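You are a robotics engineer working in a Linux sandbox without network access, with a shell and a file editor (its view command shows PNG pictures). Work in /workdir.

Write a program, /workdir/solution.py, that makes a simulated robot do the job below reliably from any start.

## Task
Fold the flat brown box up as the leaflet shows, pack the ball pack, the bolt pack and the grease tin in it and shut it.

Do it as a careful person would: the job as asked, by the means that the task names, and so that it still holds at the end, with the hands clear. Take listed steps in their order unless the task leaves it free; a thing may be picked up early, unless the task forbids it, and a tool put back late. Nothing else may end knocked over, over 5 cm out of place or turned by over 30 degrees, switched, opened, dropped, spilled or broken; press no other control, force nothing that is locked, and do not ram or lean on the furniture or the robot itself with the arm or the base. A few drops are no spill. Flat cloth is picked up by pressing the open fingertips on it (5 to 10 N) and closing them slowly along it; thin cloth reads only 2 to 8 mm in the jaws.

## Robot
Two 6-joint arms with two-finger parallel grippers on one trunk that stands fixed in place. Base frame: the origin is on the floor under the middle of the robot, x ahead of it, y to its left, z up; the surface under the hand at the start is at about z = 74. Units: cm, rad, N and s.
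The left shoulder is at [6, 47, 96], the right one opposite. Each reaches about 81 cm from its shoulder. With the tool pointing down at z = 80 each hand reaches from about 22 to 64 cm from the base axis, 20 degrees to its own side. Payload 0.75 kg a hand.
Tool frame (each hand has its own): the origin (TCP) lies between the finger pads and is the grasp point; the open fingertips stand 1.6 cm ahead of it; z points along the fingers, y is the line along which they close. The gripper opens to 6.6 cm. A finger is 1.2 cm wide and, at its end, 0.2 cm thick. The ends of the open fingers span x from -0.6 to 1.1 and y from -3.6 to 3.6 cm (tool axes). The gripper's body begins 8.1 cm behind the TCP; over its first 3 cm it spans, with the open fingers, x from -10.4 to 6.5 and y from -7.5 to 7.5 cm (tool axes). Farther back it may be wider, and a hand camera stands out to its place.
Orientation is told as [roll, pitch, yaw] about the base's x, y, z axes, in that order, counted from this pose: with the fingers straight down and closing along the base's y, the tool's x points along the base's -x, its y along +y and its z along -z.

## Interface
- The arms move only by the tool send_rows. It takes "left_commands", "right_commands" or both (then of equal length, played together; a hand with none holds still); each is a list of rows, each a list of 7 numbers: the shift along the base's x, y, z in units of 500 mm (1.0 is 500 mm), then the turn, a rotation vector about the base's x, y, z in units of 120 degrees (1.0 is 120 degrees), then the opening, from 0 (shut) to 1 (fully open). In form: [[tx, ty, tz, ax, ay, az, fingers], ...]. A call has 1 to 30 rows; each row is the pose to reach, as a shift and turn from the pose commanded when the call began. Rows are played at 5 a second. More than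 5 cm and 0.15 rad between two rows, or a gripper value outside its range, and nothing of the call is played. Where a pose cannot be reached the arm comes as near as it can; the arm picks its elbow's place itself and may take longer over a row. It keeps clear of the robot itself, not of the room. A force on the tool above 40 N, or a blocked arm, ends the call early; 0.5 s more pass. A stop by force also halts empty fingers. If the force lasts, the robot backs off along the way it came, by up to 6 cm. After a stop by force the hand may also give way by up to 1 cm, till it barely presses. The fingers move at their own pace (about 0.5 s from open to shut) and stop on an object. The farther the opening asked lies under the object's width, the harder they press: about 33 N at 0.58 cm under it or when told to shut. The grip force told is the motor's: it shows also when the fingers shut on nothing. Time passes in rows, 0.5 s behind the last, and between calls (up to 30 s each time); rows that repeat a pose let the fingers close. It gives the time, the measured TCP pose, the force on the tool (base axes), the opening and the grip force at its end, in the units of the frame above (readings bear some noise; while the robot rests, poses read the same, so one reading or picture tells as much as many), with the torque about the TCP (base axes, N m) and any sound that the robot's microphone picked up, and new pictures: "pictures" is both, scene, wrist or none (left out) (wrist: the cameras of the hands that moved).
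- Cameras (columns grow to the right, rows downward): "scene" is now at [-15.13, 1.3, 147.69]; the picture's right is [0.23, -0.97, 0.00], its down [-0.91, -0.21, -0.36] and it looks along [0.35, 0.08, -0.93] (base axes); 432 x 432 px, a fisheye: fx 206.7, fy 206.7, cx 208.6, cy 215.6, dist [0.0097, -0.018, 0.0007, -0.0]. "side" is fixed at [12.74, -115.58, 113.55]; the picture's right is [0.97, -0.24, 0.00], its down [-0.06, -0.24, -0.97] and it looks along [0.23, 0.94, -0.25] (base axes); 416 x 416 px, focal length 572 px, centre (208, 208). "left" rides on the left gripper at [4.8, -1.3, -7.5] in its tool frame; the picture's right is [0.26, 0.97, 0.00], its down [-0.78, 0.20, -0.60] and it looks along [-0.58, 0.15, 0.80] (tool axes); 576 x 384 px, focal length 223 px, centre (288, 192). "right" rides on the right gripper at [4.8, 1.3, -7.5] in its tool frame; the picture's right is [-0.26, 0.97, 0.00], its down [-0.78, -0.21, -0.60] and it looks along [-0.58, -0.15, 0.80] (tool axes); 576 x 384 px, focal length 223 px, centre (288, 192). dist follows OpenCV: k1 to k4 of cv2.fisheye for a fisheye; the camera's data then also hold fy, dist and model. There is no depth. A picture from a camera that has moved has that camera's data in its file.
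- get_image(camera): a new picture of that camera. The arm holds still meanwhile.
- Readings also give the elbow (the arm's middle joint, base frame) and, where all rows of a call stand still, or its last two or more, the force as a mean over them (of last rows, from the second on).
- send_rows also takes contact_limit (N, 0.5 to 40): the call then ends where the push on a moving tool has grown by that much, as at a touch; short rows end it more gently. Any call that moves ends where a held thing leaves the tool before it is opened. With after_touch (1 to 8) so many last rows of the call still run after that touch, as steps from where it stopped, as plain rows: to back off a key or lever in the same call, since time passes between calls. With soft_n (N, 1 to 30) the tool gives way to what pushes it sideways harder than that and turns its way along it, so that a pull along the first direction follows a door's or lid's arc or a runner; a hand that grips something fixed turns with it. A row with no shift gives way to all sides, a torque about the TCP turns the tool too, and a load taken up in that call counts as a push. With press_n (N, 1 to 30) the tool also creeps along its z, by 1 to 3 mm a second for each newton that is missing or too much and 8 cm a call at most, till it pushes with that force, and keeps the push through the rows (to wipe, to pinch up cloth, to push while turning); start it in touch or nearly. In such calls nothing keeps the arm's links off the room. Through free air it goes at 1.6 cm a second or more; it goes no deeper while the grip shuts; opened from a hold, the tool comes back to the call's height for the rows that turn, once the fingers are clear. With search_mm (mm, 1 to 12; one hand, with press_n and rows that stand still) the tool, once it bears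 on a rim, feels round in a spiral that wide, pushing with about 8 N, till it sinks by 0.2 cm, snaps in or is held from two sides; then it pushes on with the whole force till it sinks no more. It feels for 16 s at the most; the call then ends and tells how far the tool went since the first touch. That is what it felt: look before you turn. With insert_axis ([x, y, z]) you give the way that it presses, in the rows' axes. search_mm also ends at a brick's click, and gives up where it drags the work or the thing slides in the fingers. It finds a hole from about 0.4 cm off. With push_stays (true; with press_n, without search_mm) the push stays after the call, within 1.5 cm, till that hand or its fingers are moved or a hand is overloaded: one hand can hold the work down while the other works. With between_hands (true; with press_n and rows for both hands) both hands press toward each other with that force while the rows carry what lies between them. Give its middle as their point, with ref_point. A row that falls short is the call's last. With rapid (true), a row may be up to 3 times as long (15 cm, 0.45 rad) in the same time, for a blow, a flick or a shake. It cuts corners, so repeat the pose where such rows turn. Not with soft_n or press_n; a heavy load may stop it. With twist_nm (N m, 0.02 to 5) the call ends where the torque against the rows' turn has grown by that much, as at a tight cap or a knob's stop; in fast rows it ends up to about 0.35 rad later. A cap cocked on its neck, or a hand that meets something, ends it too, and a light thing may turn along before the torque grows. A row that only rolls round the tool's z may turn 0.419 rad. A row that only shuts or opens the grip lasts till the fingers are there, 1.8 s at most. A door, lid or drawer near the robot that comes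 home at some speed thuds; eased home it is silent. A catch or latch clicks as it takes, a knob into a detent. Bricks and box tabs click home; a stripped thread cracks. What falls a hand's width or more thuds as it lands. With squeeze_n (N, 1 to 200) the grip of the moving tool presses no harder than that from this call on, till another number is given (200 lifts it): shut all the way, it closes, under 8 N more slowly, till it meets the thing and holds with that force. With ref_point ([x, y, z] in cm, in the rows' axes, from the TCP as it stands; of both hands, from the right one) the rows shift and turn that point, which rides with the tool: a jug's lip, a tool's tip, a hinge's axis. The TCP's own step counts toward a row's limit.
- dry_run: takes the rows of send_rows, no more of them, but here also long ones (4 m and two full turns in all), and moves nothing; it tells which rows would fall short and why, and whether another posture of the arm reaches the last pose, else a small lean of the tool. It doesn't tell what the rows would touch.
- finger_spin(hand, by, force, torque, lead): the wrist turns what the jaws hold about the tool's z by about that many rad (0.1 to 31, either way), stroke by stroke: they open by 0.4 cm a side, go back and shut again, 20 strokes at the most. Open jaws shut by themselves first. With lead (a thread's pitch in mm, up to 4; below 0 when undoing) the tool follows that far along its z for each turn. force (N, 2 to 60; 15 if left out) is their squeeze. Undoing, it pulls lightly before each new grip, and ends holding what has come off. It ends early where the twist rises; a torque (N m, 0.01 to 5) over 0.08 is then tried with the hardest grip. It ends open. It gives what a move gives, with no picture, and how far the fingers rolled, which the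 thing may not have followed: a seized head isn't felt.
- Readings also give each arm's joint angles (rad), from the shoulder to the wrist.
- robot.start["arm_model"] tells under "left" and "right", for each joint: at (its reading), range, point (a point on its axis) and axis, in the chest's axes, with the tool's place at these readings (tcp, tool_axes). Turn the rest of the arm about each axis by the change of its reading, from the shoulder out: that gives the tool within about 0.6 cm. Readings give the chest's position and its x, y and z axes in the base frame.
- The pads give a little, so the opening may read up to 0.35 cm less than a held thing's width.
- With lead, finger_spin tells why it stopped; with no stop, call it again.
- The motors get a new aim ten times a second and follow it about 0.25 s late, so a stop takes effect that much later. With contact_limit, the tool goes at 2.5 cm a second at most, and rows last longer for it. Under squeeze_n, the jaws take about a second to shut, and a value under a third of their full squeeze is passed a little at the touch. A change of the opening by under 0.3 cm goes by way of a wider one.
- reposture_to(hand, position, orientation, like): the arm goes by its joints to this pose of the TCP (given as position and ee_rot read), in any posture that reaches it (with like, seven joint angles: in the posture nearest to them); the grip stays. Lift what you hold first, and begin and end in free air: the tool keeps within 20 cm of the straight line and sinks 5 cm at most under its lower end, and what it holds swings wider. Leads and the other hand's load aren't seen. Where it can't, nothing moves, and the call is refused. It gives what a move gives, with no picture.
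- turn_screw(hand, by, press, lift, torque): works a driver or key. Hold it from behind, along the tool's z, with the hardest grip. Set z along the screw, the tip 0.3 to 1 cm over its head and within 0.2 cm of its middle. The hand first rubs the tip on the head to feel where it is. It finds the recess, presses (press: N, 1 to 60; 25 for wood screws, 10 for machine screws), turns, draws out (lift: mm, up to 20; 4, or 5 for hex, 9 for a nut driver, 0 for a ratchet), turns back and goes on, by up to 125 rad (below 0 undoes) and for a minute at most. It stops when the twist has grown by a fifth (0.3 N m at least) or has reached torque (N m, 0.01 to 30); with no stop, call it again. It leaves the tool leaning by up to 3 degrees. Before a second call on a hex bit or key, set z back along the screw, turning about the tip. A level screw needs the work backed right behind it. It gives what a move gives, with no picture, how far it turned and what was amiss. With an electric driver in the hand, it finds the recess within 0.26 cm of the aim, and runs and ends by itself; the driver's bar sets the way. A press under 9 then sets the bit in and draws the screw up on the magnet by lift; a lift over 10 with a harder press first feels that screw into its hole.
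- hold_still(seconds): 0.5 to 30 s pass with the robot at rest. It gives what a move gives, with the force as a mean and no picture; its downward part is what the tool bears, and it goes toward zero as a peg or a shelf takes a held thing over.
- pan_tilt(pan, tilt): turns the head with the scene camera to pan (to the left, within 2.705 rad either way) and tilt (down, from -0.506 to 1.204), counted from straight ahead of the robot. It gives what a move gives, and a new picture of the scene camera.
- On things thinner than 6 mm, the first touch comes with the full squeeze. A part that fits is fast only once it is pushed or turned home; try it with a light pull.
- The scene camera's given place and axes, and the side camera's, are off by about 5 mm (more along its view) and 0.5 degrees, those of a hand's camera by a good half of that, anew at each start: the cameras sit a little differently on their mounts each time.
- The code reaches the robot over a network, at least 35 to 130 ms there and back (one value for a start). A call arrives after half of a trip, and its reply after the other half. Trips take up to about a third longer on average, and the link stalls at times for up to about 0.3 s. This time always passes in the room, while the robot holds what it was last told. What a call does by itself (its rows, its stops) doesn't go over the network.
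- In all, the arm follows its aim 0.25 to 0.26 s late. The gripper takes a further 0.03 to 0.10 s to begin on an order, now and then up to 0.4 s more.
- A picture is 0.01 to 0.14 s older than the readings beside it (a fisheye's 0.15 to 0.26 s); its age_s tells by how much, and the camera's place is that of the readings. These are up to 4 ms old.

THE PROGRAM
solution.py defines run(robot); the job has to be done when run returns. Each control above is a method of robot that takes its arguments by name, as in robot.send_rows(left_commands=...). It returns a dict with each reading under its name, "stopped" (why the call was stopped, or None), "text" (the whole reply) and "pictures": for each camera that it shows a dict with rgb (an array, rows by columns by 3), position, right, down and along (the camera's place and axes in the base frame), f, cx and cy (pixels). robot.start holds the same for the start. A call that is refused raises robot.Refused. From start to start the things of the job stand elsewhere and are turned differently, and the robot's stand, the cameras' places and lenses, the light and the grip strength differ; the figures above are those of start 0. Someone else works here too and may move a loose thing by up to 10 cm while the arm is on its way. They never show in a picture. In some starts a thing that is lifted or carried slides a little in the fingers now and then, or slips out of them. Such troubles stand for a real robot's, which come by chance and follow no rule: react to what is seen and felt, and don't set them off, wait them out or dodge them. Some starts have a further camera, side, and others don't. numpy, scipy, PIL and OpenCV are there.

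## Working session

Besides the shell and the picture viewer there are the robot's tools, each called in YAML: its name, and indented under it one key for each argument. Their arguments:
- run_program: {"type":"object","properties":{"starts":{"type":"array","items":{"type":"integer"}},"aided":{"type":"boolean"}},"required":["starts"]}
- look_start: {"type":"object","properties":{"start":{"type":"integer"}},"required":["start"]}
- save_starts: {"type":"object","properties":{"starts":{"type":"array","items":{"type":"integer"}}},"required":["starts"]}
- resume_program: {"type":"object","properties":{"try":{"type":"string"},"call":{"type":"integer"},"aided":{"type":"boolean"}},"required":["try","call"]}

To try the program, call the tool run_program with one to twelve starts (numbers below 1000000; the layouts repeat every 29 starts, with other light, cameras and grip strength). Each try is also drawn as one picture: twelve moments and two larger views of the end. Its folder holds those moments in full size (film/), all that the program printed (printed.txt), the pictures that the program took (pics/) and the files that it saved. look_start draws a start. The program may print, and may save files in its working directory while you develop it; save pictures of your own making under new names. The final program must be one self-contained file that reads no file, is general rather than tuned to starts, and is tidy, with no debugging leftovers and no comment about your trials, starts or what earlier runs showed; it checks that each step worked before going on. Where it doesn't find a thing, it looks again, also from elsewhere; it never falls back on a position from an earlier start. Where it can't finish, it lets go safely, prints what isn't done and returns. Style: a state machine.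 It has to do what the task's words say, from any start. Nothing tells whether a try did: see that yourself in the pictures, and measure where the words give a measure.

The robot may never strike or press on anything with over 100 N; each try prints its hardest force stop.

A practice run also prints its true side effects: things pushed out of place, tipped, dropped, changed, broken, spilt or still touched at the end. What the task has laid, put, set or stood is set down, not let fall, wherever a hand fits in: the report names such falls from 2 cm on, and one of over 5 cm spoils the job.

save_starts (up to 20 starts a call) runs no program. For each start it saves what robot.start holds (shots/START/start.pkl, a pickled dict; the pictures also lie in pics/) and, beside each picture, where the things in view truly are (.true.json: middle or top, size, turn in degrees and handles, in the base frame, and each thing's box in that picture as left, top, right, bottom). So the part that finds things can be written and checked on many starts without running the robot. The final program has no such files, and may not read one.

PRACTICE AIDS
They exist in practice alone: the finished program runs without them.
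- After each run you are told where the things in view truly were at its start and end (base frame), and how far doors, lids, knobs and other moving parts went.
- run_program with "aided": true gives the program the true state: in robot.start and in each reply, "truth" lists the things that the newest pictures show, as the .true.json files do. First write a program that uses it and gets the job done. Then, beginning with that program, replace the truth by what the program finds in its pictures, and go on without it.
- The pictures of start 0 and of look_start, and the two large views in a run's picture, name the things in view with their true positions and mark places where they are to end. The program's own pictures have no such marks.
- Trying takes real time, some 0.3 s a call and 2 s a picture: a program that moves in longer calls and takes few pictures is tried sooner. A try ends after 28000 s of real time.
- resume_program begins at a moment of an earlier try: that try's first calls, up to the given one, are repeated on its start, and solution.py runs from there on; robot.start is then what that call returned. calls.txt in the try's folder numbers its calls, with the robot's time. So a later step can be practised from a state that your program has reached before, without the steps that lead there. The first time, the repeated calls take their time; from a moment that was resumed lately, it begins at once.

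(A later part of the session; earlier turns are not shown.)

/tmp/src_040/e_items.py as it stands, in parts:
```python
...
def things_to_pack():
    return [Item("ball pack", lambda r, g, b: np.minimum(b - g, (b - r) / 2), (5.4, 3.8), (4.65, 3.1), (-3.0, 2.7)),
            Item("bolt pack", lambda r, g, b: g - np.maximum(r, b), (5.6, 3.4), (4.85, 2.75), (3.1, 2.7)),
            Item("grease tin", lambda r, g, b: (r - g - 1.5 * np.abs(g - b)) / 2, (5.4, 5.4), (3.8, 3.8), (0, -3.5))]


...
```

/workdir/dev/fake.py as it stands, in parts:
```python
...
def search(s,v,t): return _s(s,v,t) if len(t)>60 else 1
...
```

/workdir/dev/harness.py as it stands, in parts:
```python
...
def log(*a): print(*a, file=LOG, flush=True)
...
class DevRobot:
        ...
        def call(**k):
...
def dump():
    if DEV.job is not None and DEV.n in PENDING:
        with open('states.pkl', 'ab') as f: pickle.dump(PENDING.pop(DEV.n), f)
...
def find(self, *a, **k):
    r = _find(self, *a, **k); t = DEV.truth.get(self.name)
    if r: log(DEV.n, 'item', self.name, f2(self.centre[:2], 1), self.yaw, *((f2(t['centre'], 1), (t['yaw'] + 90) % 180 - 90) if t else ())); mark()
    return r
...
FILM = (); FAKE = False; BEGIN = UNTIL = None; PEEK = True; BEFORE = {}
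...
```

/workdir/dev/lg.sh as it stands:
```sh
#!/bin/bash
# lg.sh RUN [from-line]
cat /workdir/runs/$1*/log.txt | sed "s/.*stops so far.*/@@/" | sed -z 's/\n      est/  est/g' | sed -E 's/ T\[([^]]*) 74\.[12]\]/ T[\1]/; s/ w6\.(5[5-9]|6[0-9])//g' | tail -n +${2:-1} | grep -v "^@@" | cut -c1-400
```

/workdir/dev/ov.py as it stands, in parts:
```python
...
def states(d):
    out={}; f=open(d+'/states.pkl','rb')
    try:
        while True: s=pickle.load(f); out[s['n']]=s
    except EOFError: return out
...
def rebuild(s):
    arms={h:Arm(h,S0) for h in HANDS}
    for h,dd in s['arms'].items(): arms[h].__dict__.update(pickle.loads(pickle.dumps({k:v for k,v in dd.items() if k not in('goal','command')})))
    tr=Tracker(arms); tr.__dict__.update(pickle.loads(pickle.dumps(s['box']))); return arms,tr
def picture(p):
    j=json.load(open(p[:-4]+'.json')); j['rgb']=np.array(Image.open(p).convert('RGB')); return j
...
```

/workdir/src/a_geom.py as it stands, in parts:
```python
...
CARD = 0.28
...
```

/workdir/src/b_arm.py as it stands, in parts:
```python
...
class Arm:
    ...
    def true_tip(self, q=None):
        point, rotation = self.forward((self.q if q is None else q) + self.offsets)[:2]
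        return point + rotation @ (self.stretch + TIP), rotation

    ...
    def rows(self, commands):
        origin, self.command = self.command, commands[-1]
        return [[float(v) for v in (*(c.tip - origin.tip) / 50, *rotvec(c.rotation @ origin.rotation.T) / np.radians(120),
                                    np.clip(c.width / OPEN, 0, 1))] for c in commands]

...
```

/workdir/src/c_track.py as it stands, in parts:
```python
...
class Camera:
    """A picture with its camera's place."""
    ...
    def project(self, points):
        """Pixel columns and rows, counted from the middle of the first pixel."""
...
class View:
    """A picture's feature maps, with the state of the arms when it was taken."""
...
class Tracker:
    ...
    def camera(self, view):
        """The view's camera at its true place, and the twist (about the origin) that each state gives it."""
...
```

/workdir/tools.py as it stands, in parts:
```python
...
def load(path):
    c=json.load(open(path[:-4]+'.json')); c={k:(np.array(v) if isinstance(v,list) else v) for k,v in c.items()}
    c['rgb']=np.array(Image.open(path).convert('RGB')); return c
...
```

```bash
cd /workdir && D='FS|NS|FBE|NBE|FFE|NFE|FW|WT|IW|flap'; for s in 0 3 4 7 8 9; do n=$(grep -n "== tuck in the wings" runs/041_start$s/log.txt | head -1| cut -d: -f1); echo "start $s"; dev/lg.sh 041_start$s $n | sed -E "s/ ($D)=[-0-9\/]*//g" | head -9 | sed -n '4,6p;9p' | cut -c1-170; done; ls runs/041_start6/pics | grep -E "^(40[6-9]|41[0-5])" | grep png; ls runs/041_start9/pics | grep -E "^(33[6-9]|34[0-3])" | grep png
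```

```text
start 0
381 see right 1 est[38.1 -4.0] 0.4 T[38.5 -4.0] 1 BW=91/90 lid=25/28 FWG=56/56 NWG=56/56
382 t=707 |r [4.83 -2.81 13.94] d[0.16 -0.13 0.01] e0.4 F[13 3 -2] |l [-7.16 -0.70 13.11] d[0.61 0.24 0.04] e0.6 F[-5 8 -0] w0.00
383 t=711 |r [5.11 0.78 9.89] d[0.44 -0.26 0.37] e0.4 F[6 -1 6] |l [-7.49 2.23 7.73] d[0.29 0.23 -0.11] e0.6 F[-4 1 -0] w0.00
386 see right 1 est[38.7 -4.0] 5.6 T[39.0 -4.1] 6 BW=91/90 lid=49/56 FWG=88/88 NWG=88/88
start 3
388 see right 1 est[38.0 -4.1] 1.1 T[38.0 -3.8] 1 BW=90/90 lid=26/26 FWG=55/56 NWG=57/57
389 t=726 |r [4.87 -2.99 14.09] d[0.20 -0.08 0.09] e0.4 F[14 3 -1] |l [-7.29 -1.24 13.14] d[0.48 -0.07 -0.02] e1.0 F[-4 8 0] w0.01
390 t=730 |r [4.97 1.05 10.08] d[0.30 0.01 0.55] e0.7 F[6 -2 6] |l [-7.70 2.05 7.69] d[0.07 0.04 -0.16] e1.0 F[-4 -0 0] w0.01
393 see right 1 est[38.3 -4.1] 6.8 T[38.3 -3.5] 9 BW=88/90 lid=53/53 FWG=88/88 NWG=88/87
start 4
398 see right 1 est[37.7 -4.2] 0.4 T[38.3 -4.1] 1 BW=91/90 lid=26/30 FWG=54/55 NWG=57/57
399 t=744 |r [4.73 -2.76 13.88] d[0.06 -0.11 -0.01] e0.8 F[11 3 -2] |l [-7.33 -0.67 13.02] d[0.44 0.25 -0.01] e0.8 F[-5 8 2] w0.00
400 t=748 |r [4.97 0.80 9.82] d[0.30 -0.24 0.29] e0.6 F[5 -2 5] |l [-7.60 2.23 7.63] d[0.18 0.22 -0.22] e1.0 F[-4 1 -0] w0.00
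403 see right 1 est[38.1 -4.2] 5.9 T[38.4 -4.1] 6 BW=90/90 lid=51/55 FWG=88/88 NWG=88/88
start 7
382 see right 1 est[37.5 -4.2] 0.9 T[38.2 -4.0] 1 BW=90/90 lid=27/28 FWG=57/58 NWG=58/57
383 t=723 |r [4.76 -2.68 13.98] d[0.08 -0.05 0.13] e0.4 F[12 4 -1] |l [-7.25 -0.83 13.05] d[0.53 0.08 0.09] e0.8 F[-5 7 -0] w0.00
384 t=727 |r [4.90 0.91 9.97] d[0.23 -0.13 0.44] e0.3 F[5 -2 5] |l [-7.64 2.17 7.75] d[0.13 0.17 -0.10] e0.8 F[-3 0 0] w0.00
387 see right 1 est[38.0 -4.1] 5.5 T[38.6 -3.8] 6 BW=88/90 lid=55/54 FWG=88/88 NWG=88/88
start 8
398 see right 1 est[37.6 -4.3] 0.0 T[37.6 -4.3] 0 BW=91/90 lid=27/29 FWG=58/59 NWG=56/56
399 t=714 |r [4.94 -2.57 13.72] d[0.27 -0.20 -0.01] e0.5 F[13 2 -1] |l [-7.36 -0.85 12.78] d[0.42 -0.19 -0.03] e0.7 F[-4 7 0] w0.00
400 t=717 |r [4.84 0.98 9.53] d[0.17 -0.06 0.00] e0.4 F[6 -1 4] |l [-7.68 1.86 7.89] d[0.10 -0.14 0.05] e0.5 F[-4 -0 2] w0.00
403 see right 1 est[38.3 -3.7] 0.8 T[38.1 -3.7] 0 BW=92/90 lid=52/53 FWG=88/88 NWG=88/88
start 9
410 see right 1 est[37.7 -4.8] 1.7 T[37.8 -4.5] 2 BW=92/90 lid=26/30 FWG=53/54 NWG=55/56
411 t=741 |r [4.98 -2.50 13.74] d[0.31 -0.05 -0.08] e0.9 F[12 2 -0] |l [-7.35 -0.63 13.16] d[0.42 0.12 0.23] e0.8 F[-6 8 -1] w0.00
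412 t=744 |r [5.03 1.08 9.50] d[0.36 0.04 -0.02] e0.4 F[7 -0 4] |l [-7.67 2.10 7.75] d[0.10 0.10 -0.10] e0.9 F[-4 0 -1] w0.00
415 see right 1 est[38.2 -4.5] 5.8 T[38.4 -4.6] 6 BW=90/90 lid=57/56 FWG=88/88 NWG=88/88
406_left.png
407_scene.png
409_left.png
410_left.png
411_scene.png
413_left.png
343_right.png
```

```bash
cd /workdir && cat dev/ov.py | head -45; ls runs/041_start6/pics | grep png | tail -30 | paste -sd' '; grep -c . runs/041_start6/calls.txt; sed -n '404,416p' runs/041_start6/calls.txt
```

```text
# ov.py RUN cols width name[:l,t,r,b][@call] ...  pictures with the model drawn in -> v/o.png
import sys,glob,pickle,json
from PIL import Image,ImageDraw
exec(''.join(open(f).read() for f in sorted(glob.glob('/workdir/src/[a-e]*.py'))))
def states(d):
    out={}; f=open(d+'/states.pkl','rb')
    try:
        while True: s=pickle.load(f); out[s['n']]=s
    except EOFError: return out
S0=pickle.load(open('/workdir/shots/10/start.pkl','rb'))
def rebuild(s):
    arms={h:Arm(h,S0) for h in HANDS}
    for h,dd in s['arms'].items(): arms[h].__dict__.update(pickle.loads(pickle.dumps({k:v for k,v in dd.items() if k not in('goal','command')})))
    tr=Tracker(arms); tr.__dict__.update(pickle.loads(pickle.dumps(s['box']))); return arms,tr
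def picture(p):
    j=json.load(open(p[:-4]+'.json')); j['rgb']=np.array(Image.open(p).convert('RGB')); return j
def rundir(r): return glob.glob(f'/workdir/runs/{r}*')[0]
def pics(d):
    """call number -> picture files"""
    return sorted(glob.glob(d+'/pics/*.png'))
if __name__=='__main__':
    d=rundir(sys.argv[1]); cols=int(sys.argv[2]); w=int(sys.argv[3]); ST=states(d); ims=[]
    for a in sys.argv[4:]:
        a,*at=a.split('@'); n,*c=a.split(':'); p=sorted(glob.glob(f'{d}/pics/{n}*.png'))[0]; pic=picture(p); cam=p[:-4].split('_')[-1]
        crop=tuple(map(int,c[0].split(','))) if c else (0,0,*pic['rgb'].shape[1::-1]); k=w/(crop[2]-crop[0])
        im=Image.fromarray((255*(pic['rgb']/255.)**0.75).astype(np.uint8)).crop(crop).resize((w,int(k*(crop[3]-crop[1]))),Image.LANCZOS); D=ImageDraw.Draw(im)
        if at:
            arms,tr=rebuild(ST[int(at[0])]); v=View(cam,pic,arms); C=tr.camera(v)[0]
            _,_,px,_,oc=tr.edges(v,C,tr.poses())
            for q,o in zip((px+0.5-crop[:2])*k,oc): D.ellipse([q[0]-1,q[1]-1,q[0]+1,q[1]+1],fill=(0,255,255) if o else (0,255,0))
            for h,arm in arms.items():
                t,R=arm.true_tip()
                for s in(-1,1):
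                    q=(C.project(np.array([t+R@vec(x,s*arm.width/2,0) for x in(-.5,.5)]))+0.5-crop[:2])*k; D.line(q.ravel().tolist(),fill=(255,0,0))
        if cam in HANDS: im=im.rotate(180)
        ImageDraw.Draw(im).text((3,3),p.split('/')[-1][:-4],fill=(255,255,0)); ims.append(im)
    rows=[ims[i:i+cols] for i in range(0,len(ims),cols)]
    W=Image.new('RGB',(cols*w,sum(max(i.size[1] for i in r) for r in rows))); y=0
    for r in rows:
        for k,i in enumerate(r): W.paste(i,(k*w,y))
        y+=max(i.size[1] for i in r)
    W.save('/workdir/v/o.png')
395_left.png 396_left.png 397_scene.png 399_left.png 406_left.png 407_scene.png 409_left.png 410_left.png 411_scene.png 413_left.png 420_left.png 421_scene.png 423_left.png 424_left.png 425_scene.png 427_left.png 434_left.png 435_scene.png 438_left.png 439_right.png 443_scene.png 445_left.png 446_right.png 450_left.png 451_right.png 452_scene.png 460_scene.png 469_scene.png 478_scene.png 487_scene.png
457
404 722.4 s send_rows
405 724.4 s send_rows
406 724.5 s get_image
407 729.7 s send_rows
408 729.8 s get_image
409 730.0 s get_image
410 733.6 s send_rows
411 737.2 s send_rows
412 739.6 s send_rows
413 739.7 s get_image
414 739.9 s get_image
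415 740.3 s get_image
416 742.5 s send_rows
```

```bash
cd /workdir && cat runs/041_start6/pics/445_left.json | cut -c1-600; echo; python3 dev/ov.py 041_start6 2 560 445@409 446@409 450 451
```

```text
{"position": [15.84, -6.09, 93.89], "right": [-0.0442, 0.9478, -0.3158], "down": [0.3094, 0.3136, 0.8977], "along": [0.9499, -0.058, -0.3072], "f": 223.1, "cx": 288.0, "cy": 192.0, "age_s": 0.053}
```

View /workdir/v/o.png

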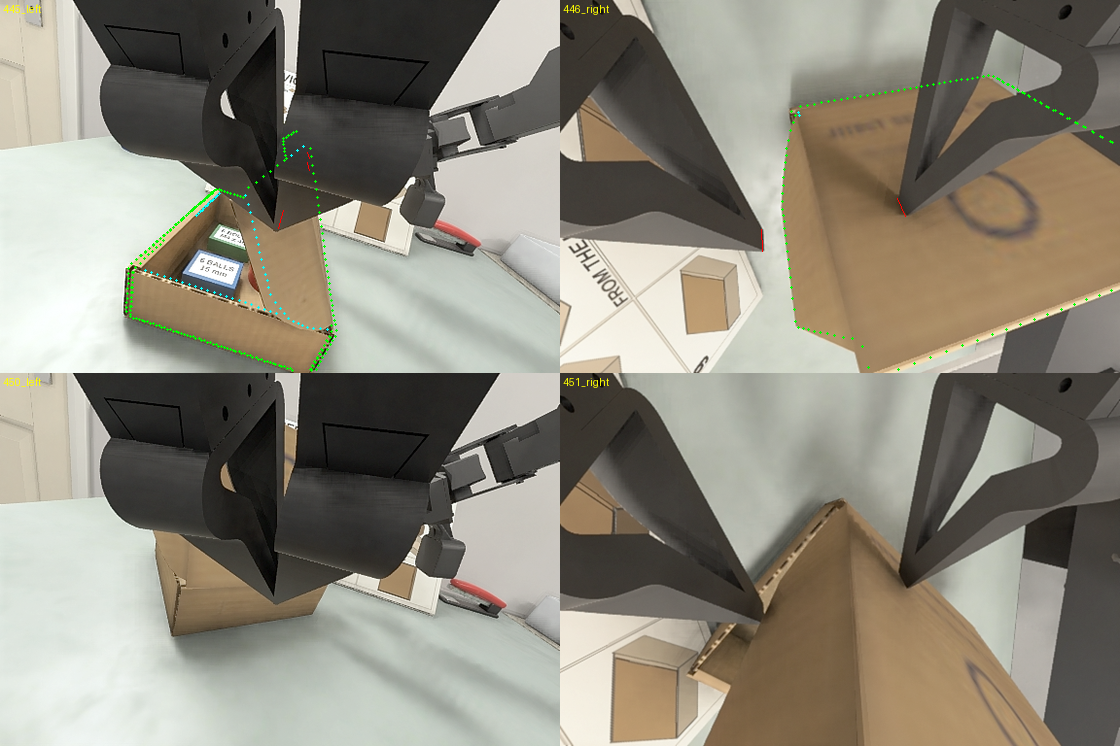

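```bash
cd /workdir && cat > dev/pic.py <<'EOF'
# pic.py RUN call... -> picture number prefix of the picture(s) taken at that call (runs without FILM)
import sys,glob
def mapping(d):
    calls=[l.split() for l in open(d+'/calls.txt')]
    shots=[int(c[0]) for c in calls if c[-1] in('get_image','pan_tilt')]
    names=[p.split('/')[-1][:-4] for p in sorted(glob.glob(d+'/pics/*.png')) if not p.split('/')[-1].startswith('000')]
    return dict(zip(shots,names)) if len(shots)==len(names) else print('mismatch',len(shots),len(names))
if __name__=='__main__':
    m=mapping(glob.glob(f'/workdir/runs/{sys.argv[1]}*')[0]); print(*[m[int(c)] for c in sys.argv[2:]])
EOF
python3 dev/pic.py 041_start9 338 340 342 356 358 360; python3 - <<'EOF'
import json,glob,numpy as np
P={}
for s in range(20):
    for f in glob.glob(f'/workdir/shots/{s}/pics/*.true.json'):
        for t in json.load(open(f))['things']:
            if 'flat brown box' not in t['name']: P.setdefault(t['name'],{})[s]=t.get('centre') or t.get('top')
for n,v in P.items():
    a=np.array(list(v.values())); print(n,len(a),a.min(0).round(1),a.max(0).round(1))
EOF
```

```text
373_left 375_left 377_left 391_left 393_left 395_left
ball pack 20 [28.   8.7 75. ] [59.4 35.3 75. ]
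bolt pack 20 [30.  10.4 75. ] [60.9 33.5 75. ]
grease tin 20 [29.  5. 75.] [61.4 27.2 75. ]
leaflet 3 [ 64.3 -19.5  87.3] [ 64.7 -12.1  87.3]
masking tape 2 [67.  24.  75.2] [72.  24.  75.2]
glue stick 1 [70.  11.  78.8] [70.  11.  78.8]
```

```bash
cd /workdir && python3 dev/ov.py 041_start9 3 400 373 375 391 393 395 340_ 2>&1 | tail -1; grep -h "item" runs/041_start9/log.txt | head -8
```

```text
IndexError: list index out of range
11 item bolt pack [50.9 26.5] -74.0 [51.1 26.3 75.0] -75.0
11 item grease tin [29.0 20.1] 0.0 [29.0 19.8 75.0] -34.0
19 item ball pack [28.6 35.5] -34.0 [28.5 35.3 75.0] -34.0
21 item grease tin [28.9 20.0] 0.0 [29.0 19.8 75.0] -34.0
29 item bolt pack [50.9 26.5] -74.0 [51.1 26.3 75.0] -75.0
29 item grease tin [30.2 27.4] 0.0 [30.2 27.2 75.0] -34.0
37 item ball pack [28.6 35.5] -34.0 [28.5 35.3 75.0] -34.0
142 item ball pack [68.9 36.9] 18.0 [28.5 35.3 75.0] -34.0
```

View /workdir/v/o.png

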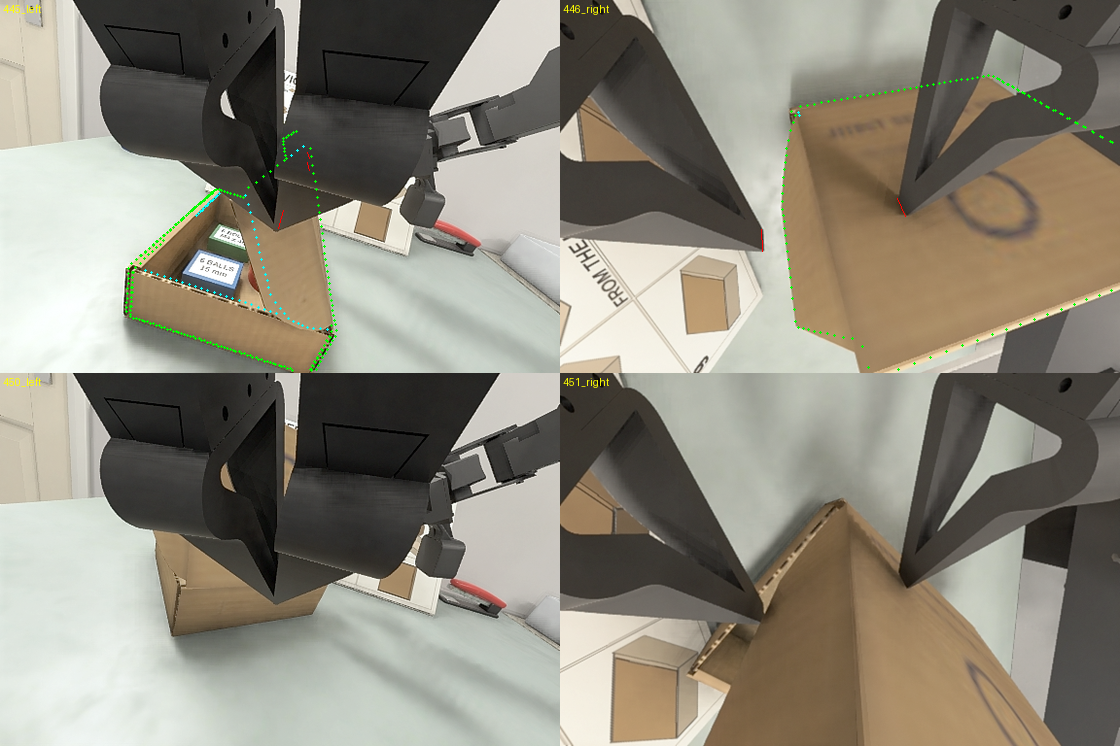

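```bash
cd /workdir && python3 dev/ov.py 041_start9 3 420 373 375 391 393 395 $(python3 dev/pic.py 041_start9 11)
```

```text
(no output)
```

View /workdir/v/o.png

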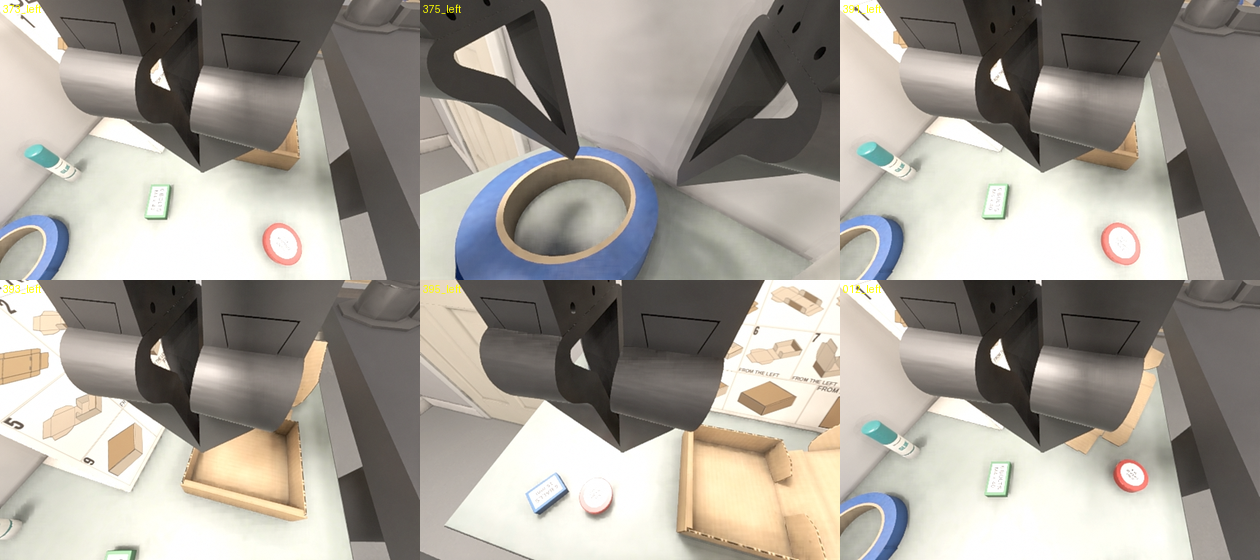

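```bash
cd /workdir && cat > dev/sm.sh <<'EOF'
#!/bin/bash
# sm.sh RUN: calls per state and troubles, one line a start
for d in /workdir/runs/$1_*; do python3 - $d <<'PY'
import sys,re
L=[l.rstrip() for l in open(sys.argv[1]+'/log.txt')]; out=[]; last=None
for l in L:
    m=re.match(r'== (.*) (\d+) t=\d+$',l) or re.match(r'(END) (\d+)',l)
    if m:
        if last: out.append(f"{''.join(w[0] for w in last[0].split() if w!='the')}{int(m[2])-last[1]}{last[2]}")
        last=[m[1],int(m[2]),'']
    elif l.startswith('== TROUBLE'): last[2]='!'
    elif 'Traceback' in l: out.append('CRASH')
print(sys.argv[1].split('_')[-1],*out)
PY
done
EOF
chmod +x dev/sm.sh; dev/sm.sh 041; for s in 0 3 8; do grep -E "item|== (clear|pack)" runs/041_start$s/log.txt | sed -E 's/item //; s/ 75.[0-9]\]/]/' | cut -c1-70 | head -24 | paste -sd';'; echo; done
```

```text
start0 fb9 cw21 fufs46 funs28 fibe26 cwa3 fife35 fufw20 rfwoe6 lit9 ffw45 fnw26 ff27 rl25 pbp16 pbp14 pgt14 tlo8 tiw13 tif9 pls8 tha2
start1 fb9 cw23 fufs47 funs28 fibe26 cwa3 fife35 fufw19 rfwoe6 lit13! rfwoe17! rfwoe17! rfwoe10 lit9 ffw36 fnw38 ff37! ff27 rl34! rl25! rl45! rl20!
start3 fb9 cw29 fufs46 funs28 fibe26 cwa3 fife35 fufw20 rfwoe6 lit9 ffw45 fnw26 ff28 rl25 pbp14 pbp14 pgt14 tlo8 tiw13 tif9 pls8 tha2
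start4 fb9 cw31 fufs47 funs35 fibe26 cwa3 fife35 fufw21 rfwoe6 lit9 ffw44 fnw26 ff28 rl25 pbp14 pbp14 pgt14 tlo8 tiw13 tif9 pls8 tha2
start6 fb9 cw21 fufs56 funs28 fibe26 cwa3 fife35 fufw21 rfwoe6 lit13! rfwoe10 lit9 ffw41 fnw26 ff27 rl25 pbp14 pbp14 pgt14 tlo8 tiw51!
start7 fb9 cw21 fufs38 funs28 fibe26 cwa13 fife35 fufw21 rfwoe6 lit9 ffw44 fnw26 ff28 rl25 pbp14 pbp14 pgt14 tlo8 tiw13 tif9 pls8 tha2
start8 fb9 cw31 fufs38 funs36 fibe26 cwa3 fife44 fufw20 rfwoe6 lit9 ffw44 fnw26 ff28 rl25 pbp14 pbp14 pgt14 tlo8 tiw13 tif9 pls8 tha2
start9 fb9 cw29 fufs47 funs29 fibe26 cwa3 fife35 fufw20 rfwoe6 lit9 ffw44 fnw27 ff27 rl25 pbp18! pbp17 pbp14 pgt14 tlo8 tiw13 tif9 pls8 tha2
== clear the way 9 t=14;11 ball pack [36.5 17.5] 2.0 [36.6 17.8] 1.0;11 bolt pack [42.7 33.3] -42.0 [42.8 33.5] -44.0;11 grease tin [50.2 20.2] 0.0 [50.2 20.5] 16.0;13 grease tin [49.9 20.2] 0.0 [50.2 20.5] 16.0;21 ball pack [36.2 17.5] 2.0 [36.6 17.8] 1.0;29 ball pack [36.5 27.1] -90.0 [36.7 27.4] -90.0;29 bolt pack [42.7 33.3] -42.0 [42.8 33.5] -44.0;29 grease tin [50.2 28.2] 0.0 [50.2 28.5] 16.0;== clear the way again 130 t=242;132 ball pack [36.4 27.1] -90.0 [36.7 27.4] -90.0;132 bolt pack [42.4 33.3] -42.0 [42.8 33.5] -44.0;132 grease tin [49.9 28.2] 0.0 [50.2 28.5] 16.0;== pack the ball pack 326 t=611;328 ball pack [36.2 27.3] -90.0 [36.7 27.4] -90.0;332 ball pack [32.3 23.8] -90.0 [32.7 23.7] -90.0;334 ball pack [31.8 23.3] -90.0 [32.2 23.3] -90.0;341 ball pack [35.0 8.2] -90.0 [35.4 8.2] -90.0;== pack the bolt pack 342 t=634;344 bolt pack [42.4 33.4] -42.0 [42.8 33.5] -44.0;348 bolt pack [42.4 33.4] -42.0 [42.8 33.5] -44.0;355 bolt pack [41.1 8.5] -90.0 [41.5 8.5] 88.0;== pack the grease tin 356 t=656;358 grease tin [49.9 28.3] 0.0 [50.2 28.5] 16.0

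== clear the way 9 t=14;11 ball pack [31.1 17.7] -58.0 [30.8 17.8] -58.0;11 bolt pack [51.8 16.9] 54.0 [51.4 17.1] 53.0;11 grease tin [49.9 25.6] 0.0 [49.5 25.8] -73.0;13 grease tin [49.8 25.5] 0.0 [49.5 25.8] -73.0;21 ball pack [30.9 17.4] -58.0 [30.8 17.8] -58.0;29 bolt pack [51.5 16.5] 54.0 [51.4 17.1] 53.0;37 ball pack [30.8 27.6] -90.0 [30.3 27.7] -90.0;37 bolt pack [36.2 34.2] -90.0 [35.8 34.2] -90.0;37 grease tin [44.2 30.9] 0.0 [43.8 31.1] -72.0;== clear the way again 138 t=258;140 ball pack [30.8 27.7] -90.0 [30.3 27.7] -90.0;140 bolt pack [36.4 34.3] -90.0 [35.8 34.2] -90.0;140 grease tin [44.3 31.0] 0.0 [43.8 31.1] -72.0;== pack the ball pack 335 t=631;337 ball pack [31.0 27.6] -90.0 [30.3 27.7] -90.0;341 ball pack [30.8 27.3] -90.0 [30.3 27.7] -90.0;348 ball pack [35.1 8.3] -90.0 [34.8 8.7] -90.0;== pack the bolt pack 349 t=654;351 bolt pack [36.5 34.0] -90.0 [35.8 34.2] -90.0;355 bolt pack [36.3 33.9] -90.0 [35.8 34.2] -90.0;362 bolt pack [41.2 8.4] -90.0 [41.0 8.8] -90.0;== pack the grease tin 363 t=675;365 grease tin [44.3 30.7] 0.0 [43.8 31.1] -72.0

== clear the way 9 t=13;11 ball pack [27.8 9.9] -82.0 [28.0 9.9] -86.0;13 bolt pack [44.3 10.3] -18.0 [44.8 10.4] -20.0;13 grease tin [54.8 8.4] 0.0 [55.1 8.5] -89.0;15 bolt pack [44.4 10.3] -18.0 [44.8 10.4] -20.0;23 ball pack [27.6 9.8] -86.0 [28.0 9.9] -86.0;31 grease tin [54.8 8.4] 0.0 [55.1 8.5] -89.0;39 ball pack [27.5 27.1] -90.0 [27.7 27.3] -90.0;39 bolt pack [44.2 27.1] -90.0 [44.5 27.2] 89.0;39 grease tin [53.8 27.1] 0.0 [54.2 27.3] 61.0;== clear the way again 140 t=259;142 ball pack [27.5 27.3] -90.0 [27.7 27.3] -90.0;142 bolt pack [44.2 27.3] -90.0 [44.5 27.2] 89.0;142 grease tin [53.9 27.3] 0.0 [54.2 27.3] 61.0;== pack the ball pack 345 t=624;347 ball pack [27.5 27.3] -90.0 [27.7 27.3] -90.0;351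 ball pack [27.5 27.3] -90.0 [27.7 27.3] -90.0;358 ball pack [34.8 8.5] -90.0 [34.9 8.5] -90.0;== pack the bolt pack 359 t=645;361 bolt pack [44.3 27.3] -90.0 [44.5 27.2] 89.0;365 bolt pack [44.3 27.3] -90.0 [44.5 27.2] 89.0;372 bolt pack [40.9 8.6] -90.0 [41.0 8.6] 89.0;== pack the grease tin 373 t=664;375 grease tin [53.9 27.3] 0.0 [54.2 27.3] 61.0
```

```bash
cd /workdir && grep -A14 "clear the way again" runs/041_start7/log.txt | cut -c1-110 | grep -v peek; grep "item" runs/041_start7/log.txt | head -8 | cut -c1-80; cat > dev/itemset.py <<'EOF'
# builds /tmp/itemset.pkl: left pictures taken while looking for things, with camera and truth
import sys; sys.path.insert(0,'/workdir/dev')
from ov import *
from pic import mapping
out=[]
for d in sorted(sum((glob.glob(f'/workdir/runs/{r}_*') for r in sys.argv[1:]),[])):
    m=mapping(d)
    if not m: continue
    ST=states(d); ns=sorted(ST)
    for n,name in m.items():
        if not name.endswith('left') or n not in ST: continue
        s=ST[n]
        if not s.get('state','').startswith(('clear','pack')): continue
        arms,tr=rebuild(s); pic=picture(f'{d}/pics/{name}.png'); C=tr.camera(View('left',pic,arms))[0]
        T={}
        for k in [n]+[k for k in ns if k>n]:
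            for nm,t in ST[k]['truth'].items(): T.setdefault(nm,t)
        out.append(dict(run=d.split('/')[-1],name=name,pic=pic,eye=C.eye,axes=C.axes,high=arms['left'].true_tip()[0][2]-74,q=arms['left'].q,width=arms['left'].width,
                        truth={k:T[k] for k in('ball pack','bolt pack','grease tin')}))
pickle.dump(out,open('/tmp/itemset.pkl','wb')); print(len(out))
EOF
python3 dev/itemset.py 041
```

```text
== clear the way again 122 t=237
123 t=240 |l [1.45 34.42 21.14] d[-0.04 -0.00 0.14] e0.4 F[1 -1 -2] w0.00
124 item ball pack [36.2 27.4] -90.0 [36.9 27.5 75.0] 89.0
124 item bolt pack [51.8 27.1] -90.0 [52.6 27.2 75.0] -89.0
124 item grease tin [58.6 20.8] 0.0 [59.3 20.9 75.0] -16.0
125 t=244 |l [18.11 27.55 4.50] d[-0.04 0.17 0.00] e0.3 F[1 0 1] w6.59
126 item grease tin [58.7 20.7] 0.0 [59.3 20.9 75.0] -16.0
127 t=246 |l [18.29 27.20 0.56] d[0.05 -0.09 -0.04] e0.2 F[0 1 2] w6.59
128 t=248 |l [18.28 27.21 0.42] d[0.03 -0.07 -0.18] e0.1 F[7 -2 7] w5.17
129 t=251 |l [4.36 38.29 4.07] d[0.09 -0.16 -0.03] e0.2 F[5 -2 -4] w5.17
130 t=253 |l [4.13 38.49 0.47] d[-0.14 0.04 -0.13] e0.2 F[-2 1 6] w5.17
131 t=254 |l [3.94 38.53 0.30] d[-0.33 0.09 -0.30] e0.7 F[-1 1 2] w6.59
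132 t=256 |l [4.28 38.52 5.96] d[0.01 0.08 -0.14] e0.3 F[1 0 -5] w6.59
133 t=258 |l [1.37 34.36 21.01] d[-0.13 -0.07 0.01] e0.2 F[-0 0 -2] w0.01
134 item ball pack [36.2 27.4] -90.0 [36.9 27.5 75.0] 89.0
11 item ball pack [36.2 13.9] 10.0 [36.9 14.0 75.0] 13.0
11 item bolt pack [48.5 21.0] -50.0 [49.2 21.2 75.0] -48.0
11 item grease tin [58.7 20.5] 0.0 [59.3 20.9 75.0] -16.0
13 item bolt pack [48.6 21.0] -50.0 [49.2 21.2 75.0] -48.0
21 item ball pack [36.4 13.7] 14.0 [36.9 14.0 75.0] 13.0
29 item ball pack [36.4 27.4] -90.0 [36.9 27.5 75.0] 89.0
29 item bolt pack [52.0 27.0] -90.0 [52.6 27.2 75.0] -89.0
29 item grease tin [58.7 20.5] 0.0 [59.3 20.9 75.0] -16.0
146
```

```bash
cd /workdir && cat > dev/itemeval.py <<'EOF'
import sys; sys.path.insert(0,'/workdir/dev')
from ov import *
from multiprocessing import Pool
D=pickle.load(open('/tmp/itemset.pkl','rb'))
def one(e):
    C=Camera(e['pic']); C.eye,C.axes=e['eye'],e['axes']; rows=[]
    for it in things_to_pack():
        t=np.array(e['truth'][it.name]['centre']); floor=CARD if t[2]>75.15 else 0
        px=C.project(t[None]+[0,0,1])[0]; inview=bool((px>0).all() and px[0]<576 and px[1]<384)
        best=[0]; mm=cv2.minMaxLoc
        def spy(a): r=mm(a); best.append(r[1]); return r
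        cv2.minMaxLoc=spy
        ok=it.find(C,(45,20),27,floor); cv2.minMaxLoc=mm
        rows.append((e['run'][4:],e['name'],it.name,round(e['high']),inview,bool(ok),round(max(best),2),round(float(np.linalg.norm(it.centre[:2]-t[:2])),1) if ok else None,px.round().tolist(),None if not ok else it.centre[:2].round().tolist()))
    return rows
if __name__=='__main__':
    cv2.setNumThreads(1)
    R=sum(Pool(6).map(one,D),[])
    good=[r for r in R if r[5] and r[7]<1.6]; bad=[r for r in R if r[5] and r[7]>=1.6]; miss=[r for r in R if not r[5] and r[4]]
    for n in('ball pack','bolt pack','grease tin'):
        for hi in(0,1):
            g=[r[6] for r in good if r[2]==n and (r[3]>15)==hi]; print(n,'high' if hi else 'low',len(g),np.percentile(g,[0,10,50,100]).round(2),'best unfound',max([r[6] for r in R if r[2]==n and not r[5] and (r[3]>15)==hi]+[0]))
    print('false',len(bad)); [print(' ',*r) for r in bad[:14]]
    print('missed though in frame',len(miss),'of them high',sum(r[3]>15 for r in miss)); [print(' ',*r) for r in miss if r[3]>15]
EOF
nproc; time python3 dev/itemeval.py
```

```text
2
ball pack low 38 [0.23 0.26 0.56 0.7 ] best unfound 0.18
ball pack high 39 [0.24 0.48 0.59 0.7 ] best unfound 0.19
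bolt pack low 37 [0.2  0.3  0.52 0.58] best unfound 0.15
bolt pack high 59 [0.24 0.27 0.48 0.56] best unfound 0.15
grease tin low 43 [0.19 0.4  0.75 0.86] best unfound 0.19
grease tin high 72 [0.23 0.42 0.7  0.84] best unfound 0.14
false 11
  start0 025_left bolt pack 5 True True 0.19 4.3 [455.0, 257.0] [45.0, 30.0]
  start6 427_left ball pack 5 True True 0.21 37.5 [64.0, 282.0] [68.0, 27.0]
  start7 015_left ball pack 5 False True 0.21 38.0 [-33.0, 12.0] [71.0, 30.0]
  start8 017_left ball pack 5 False True 0.21 41.9 [182.0, -1258.0] [68.0, 21.0]
  start8 039_left ball pack 4 False True 0.2 37.5 [-26394.0, -108309.0] [64.0, 20.0]
  start9 168_left ball pack 21 False True 0.19 40.5 [165.0, -55.0] [69.0, 37.0]
  start9 373_left ball pack 21 False True 0.19 40.6 [163.0, -60.0] [69.0, 37.0]
  start9 377_left ball pack 21 False True 0.19 40.9 [158.0, -52.0] [69.0, 37.0]
  start9 412_left ball pack 5 False True 0.19 40.3 [-20.0, 239.0] [63.0, 37.0]
  start9 422_left ball pack 21 True True 0.19 44.3 [214.0, 198.0] [68.0, 37.0]
  start9 423_left ball pack 21 True True 0.19 44.3 [214.0, 198.0] [68.0, 37.0]
missed though in frame 78 of them high 53
  start0 380_left ball pack 21 True False 0.12 None [217.0, 199.0] None
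  start0 381_left ball pack 21 True False 0.12 None [217.0, 199.0] None
  start0 394_left ball pack 21 True False 0.12 None [217.0, 198.0] None
  start0 394_left bolt pack 21 True False 0.01 None [255.0, 204.0] None
  start0 395_left ball pack 21 True False 0.12 None [217.0, 198.0] None
  start0 395_left bolt pack 21 True False 0.01 None [255.0, 204.0] None
  start3 388_left ball pack 21 True False 0.06 None [212.0, 195.0] None
  start3 389_left ball pack 21 True False 0.06 None [212.0, 195.0] None
  start3 402_left ball pack 21 True False 0.06 None [212.0, 197.0] None
  start3 402_left bolt pack 21 True False 0.01 None [251.0, 204.0] None
  start3 403_left ball pack 21 True False 0.06 None [212.0, 197.0] None
  start3 403_left bolt pack 21 True False 0.01 None [251.0, 204.0] None
  start4 012_left grease tin 21 True False 0.01 None [317.0, 216.0] None
  start4 400_left ball pack 21 True False 0.12 None [216.0, 195.0] None
  start4 401_left ball pack 21 True False 0.12 None [216.0, 195.0] None
  start4 414_left ball pack 21 True False 0.12 None [214.0, 194.0] None
  start4 414_left bolt pack 21 True False 0.02 None [252.0, 202.0] None
  start4 415_left ball pack 21 True False 0.12 None [214.0, 194.0] None
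  start4 415_left bolt pack 21 True False 0.02 None [252.0, 202.0] None
  start6 409_left ball pack 21 True False 0.11 None [212.0, 196.0] None
  start6 410_left ball pack 21 True False 0.11 None [212.0, 196.0] None
  start6 423_left ball pack 21 True False 0.12 None [213.0, 199.0] None
  start6 423_left bolt pack 21 True False 0.02 None [250.0, 206.0] None
  start6 424_left ball pack 21 True False 0.12 None [213.0, 199.0] None
  start6 424_left bolt pack 21 True False 0.01 None [250.0, 207.0] None
  start7 380_left ball pack 21 True False 0.04 None [211.0, 198.0] None
  start7 381_left ball pack 21 True False 0.05 None [211.0, 198.0] None
  start7 394_left ball pack 21 True False 0.05 None [209.0, 198.0] None
  start7 394_left bolt pack 21 True False 0.01 None [248.0, 205.0] None
  start7 395_left ball pack 21 True False 0.05 None [209.0, 198.0] None
  start7 395_left bolt pack 21 True False 0.01 None [248.0, 205.0] None
  start8 012_left bolt pack 21 True False 0.02 None [275.0, 198.0] None
  start8 012_left grease tin 21 True False 0.01 None [330.0, 219.0] None
  start8 399_left ball pack 21 True False 0.11 None [212.0, 195.0] None
  start8 400_left ball pack 21 True False 0.11 None [212.0, 195.0] None
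  start8 413_left ball pack 21 True False 0.11 None [211.0, 194.0] None
  start8 413_left bolt pack 21 True False 0.02 None [249.0, 201.0] None
  start8 414_left ball pack 21 True False 0.11 None [211.0, 194.0] None
  start8 414_left bolt pack 21 True False 0.02 None [249.0, 201.0] None
  start9 017_left ball pack 21 True False 0.16 None [402.0, 96.0] None
  start9 017_left bolt pack 21 True False 0.01 None [282.0, 216.0] None
  start9 040_left ball pack 21 True False 0.13 None [402.0, 97.0] None
  start9 040_left bolt pack 21 True False 0.01 None [283.0, 216.0] None
  start9 040_left grease tin 21 True False 0.09 None [334.0, 93.0] None
  start9 395_left bolt pack 21 True False 0.01 None [283.0, 211.0] None
  start9 395_left grease tin 21 True False 0.14 None [333.0, 85.0] None
  start9 396_left ball pack 21 True False 0.06 None [402.0, 91.0] None
  start9 396_left bolt pack 21 True False 0.01 None [283.0, 213.0] None
  start9 396_left grease tin 21 True False 0.07 None [333.0, 88.0] None
  start9 408_left ball pack 21 True False 0.19 None [214.0, 199.0] None
  start9 409_left ball pack 21 True False 0.19 None [214.0, 198.0] None
  start9 422_left bolt pack 21 True False 0.01 None [252.0, 204.0] None
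  start9 423_left bolt pack 21 True False 0.01 None [252.0, 204.0] None
real	0m46.574s
user	1m27.024s
sys	0m4.077s
```

```bash
cd /workdir && head -12 runs/031_start2/log.txt | cut -c1-150; grep -l "left the tool" runs/*/log.txt | paste -sd' '; grep -A14 "251   ! stopped" runs/041_start1/log.txt >/dev/null; grep "^23[4-9] t=.*|r\|^24[0-1] t=.*|r" runs/041_start6/log.txt | cut -c1-170 | head -3; python3 - <<'EOF'
import pickle
def states(d):
    out={}; f=open(d+'/states.pkl','rb')
    try:
        while True: s=pickle.load(f); out[s['n']]=s
    except EOFError: return out
for d,ns in(('041_start1',(214,215,216,218,231,232,250,252,254)),('041_start6',(225,227,229))):
    S=states('/workdir/runs/'+d)
    for n in ns:
        if n in S: a=S[n]['arms']['right']; print(d,n,a['position'].round(2),a['force'].round(0))
EOF
```

```text
193   ! stopped in row 6 (left hand): the held thing left the tool; the commanded pose is now the measured one
194   ! stopped in row 2 (left hand): the held thing left the tool; the commanded pose is now the measured one
195   ! stopped in row 2 (left hand): the held thing left the tool; the commanded pose is now the measured one
196 t=366 |l [-0.05 6.92 0.79] d[-0.05 0.14 -0.21] e0.2 F[2 -3 0] w3.42
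196 t=366 |l [-0.05 6.92 0.79] d[-0.05 0.14 -0.21] e0.2 F[2 -3 0] w3.42
196 t=366 |l [-0.05 6.92 0.79] d[-0.05 0.14 -0.21] e0.2 F[2 -3 0] w3.42
196 t=366 |l [-0.05 6.92 0.79] d[-0.05 0.14 -0.21] e0.2 F[2 -3 0] w3.42
197 t=368 |l [-0.23 7.96 0.73] d[-0.23 0.16 -0.27] e0.4 F[6 -7 -1] w0.85
      est[37.9 0.3] 2.4 T[37.8 0.2 74.2] 2 FS=92/90 NS=91/90 FFE=86/90 NFE=84/90 FBE=85/85 NBE=85/84 FW=51/90 WT=6/71 IW=15/109
198 t=370 |l [-0.21 7.96 0.73] d[-0.21 0.16 -0.27] e0.4 F[3 -6 -2] w1.67
      est[37.9 0.3] 2.4 T[37.8 0.2 74.2] 2 FS=92/90 NS=91/90 FFE=86/90 NFE=84/90 FBE=85/85 NBE=85/84 FW=51/90 WT=6/70 IW=15/108
199 t=371 |l [-0.26 8.09 7.59] d[-0.26 0.34 -0.41] e0.5 F[1 0 -4] w3.54
runs/026_start13/log.txt runs/028_start13/log.txt runs/029_start2/log.txt runs/029_start5/log.txt runs/031_start2/log.txt runs/032_start2/log.txt runs/041_start1/log.txt runs/041_start6/log.txt
238 t=432 |l [-0.06 2.04 1.99] d[-0.06 0.04 0.07] e0.4 F[-0 -1 2] w6.59 |r [-0.17 -20.03 1.42] d[-0.17 -0.03 -0.45] e1.1 F[-0 0 2] w6.60
241 t=434 |l [0.04 1.99 0.40] d[0.04 -0.01 -0.01] e0.2 F[0 -1 11] w6.59 |r [-0.07 -19.92 0.31] d[-0.07 0.08 -0.06] e0.1 F[-2 -0 15] w6.61
041_start1 214 [35.68  1.15 75.6 ] [ 3.  5. 21.]
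041_start1 215 [35.72  1.06 75.64] [-0.  0.  3.]
041_start1 216 [35.72  1.07 75.66] [-1. -2.  1.]
041_start1 218 [35.72  1.09 75.67] [-0. -2.  0.]
041_start1 231 [36.02  0.84 75.6 ] [-1. -1. 20.]
041_start1 232 [36.08  0.77 75.65] [-1. -1.  3.]
041_start1 250 [36.14 -9.61 85.18] [ 4.  4. -1.]
041_start1 252 [36.18 -9.68 85.18] [ 1. -0.  0.]
041_start1 254 [36.18 -9.68 85.18] [-0.  0. -1.]
041_start6 225 [ 37.84 -15.5   85.54] [ 5.  4. -2.]
041_start6 227 [ 37.84 -15.51  85.54] [1. 1. 1.]
041_start6 229 [ 37.83 -15.52  85.54] [1. 2. 1.]
```

```bash
cd /workdir && cat > dev/pry.py <<'EOF'
import sys,re,glob,numpy as np
KEY={'fold up the far side':'FS','fold up the near side':'NS','fold up the front wall':'IW','fold the far wing':'FWG','fold the near wing':'NWG','fold the flap':'flap'}
res={}
for d in sorted(sum((glob.glob(f'/workdir/runs/{r}_*') for r in sys.argv[1:]),[])):
    L=[l.rstrip() for l in open(d+'/log.txt') if 'stops so far' not in l]; st=None
    for i,l in enumerate(L):
        m=re.match(r'== (.*) \d+ t=',l)
        if m: st=KEY.get(m[1])
        m=re.match(r'(\d+) pry (\d+)',l)
        if m:
            dd=np.array(re.search(r'd\[([^]]*)\]',L[i-1])[1].split(),float); F=np.array(re.search(r'F\[([^]]*)\]',L[i-1])[1].split(),float)
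            sh=re.search(r'favours.*-> (.*)',L[i+1]); nxt=next(x for x in L[i+1:] if ' see ' in x); t=re.search(rf' {st}=[-0-9]+/([-0-9]+)',nxt)
            res.setdefault(st,[]).append(f"{d.split('start')[1]}{'a' if m[2]=='13' else 'b'}:{np.linalg.norm(dd):.1f}"+(f"/{sh[1]}" if sh else '')+f">{t[1] if t else 0}")
for k,v in res.items(): print(k,*v)
EOF
python3 dev/pry.py 041
```

```text
FS 0a:0.5>8 0b:0.1>94 1a:0.1>12 1b:0.3>93 3a:0.8>7 3b:0.1>93 4a:0.3>9 4b:0.2>93 6a:0.4>9 6b:0.2>93 7a:0.4>9 7b:0.1>93 8a:0.3>10 8b:0.3>93 9a:0.5>9 9b:0.2>93
NS 0a:0.6>8 0b:0.3>91 1a:0.4>10 1b:0.5>91 3a:0.7>9 3b:0.3>91 4a:3.4/0.31>0 4a:2.9/0.47>7 4b:0.2>91 6a:3.5/0.47>7 6b:0.2>91 7a:0.5>11 7b:0.8>90 8a:3.4/0.41>7 8a:1.9/0.71>27 8b:1.6/0.82>92 9a:0.6>8 9b:0.4>91
IW 0a:0.7>14 0b:1.5/0.88>19 1a:0.2>3 1b:0.5>21 3a:1.0>16 3b:1.9/0.88>18 4a:2.2/0.86>10 4b:1.6/0.87>13 6a:2.1/0.86>8 6b:1.4/0.87>9 7a:1.7/0.68>16 7b:1.7/0.88>20 8a:0.5>6 8b:1.1/0.87>13 9a:0.2>5 9b:1.0/0.87>16
FWG 0a:0.7>6 0b:0.2>57 1a:0.6>6 1b:0.2>58 3a:0.7>6 3b:0.1>56 4a:1.0>6 4b:0.1>55 6a:1.0/0.21>5 6a:0.3>13 6b:0.2>58 7a:0.5>8 7b:0.1>58 8a:0.6>8 8b:0.2>59 9a:1.0>6 9b:0.3>54
NWG 0a:0.7>6 0b:0.4>56 1a:2.9/0.43>0 1a:3.1/0.43>0 1a:0.5>8 1b:0.4>54 3a:0.7>7 3b:0.2>57 4a:0.5>7 4b:0.1>58 6a:0.5>8 6b:0.2>54 7a:0.8>7 7b:0.5>58 8a:0.5>9 8b:0.2>57 9a:0.7>5 9b:0.4>56
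flap 0a:0.8>14 0b:1.8/0.64>87 1a:4.3/0.5>1 1b:3.2/0.57>1 1a:0.6>14 1b:1.7/0.64>86 3a:1.1/0.56>18 3b:2.3/0.62>86 4a:1.2/0.5>18 4b:2.2/0.67>86 6a:4.1/0.57>5 6b:0.2>84 7a:1.1/0.82>17 7b:1.9/0.64>86 8a:1.1/0.5>18 8b:2.3/0.64>86 9a:0.7>14 9b:1.9/0.64>86
```

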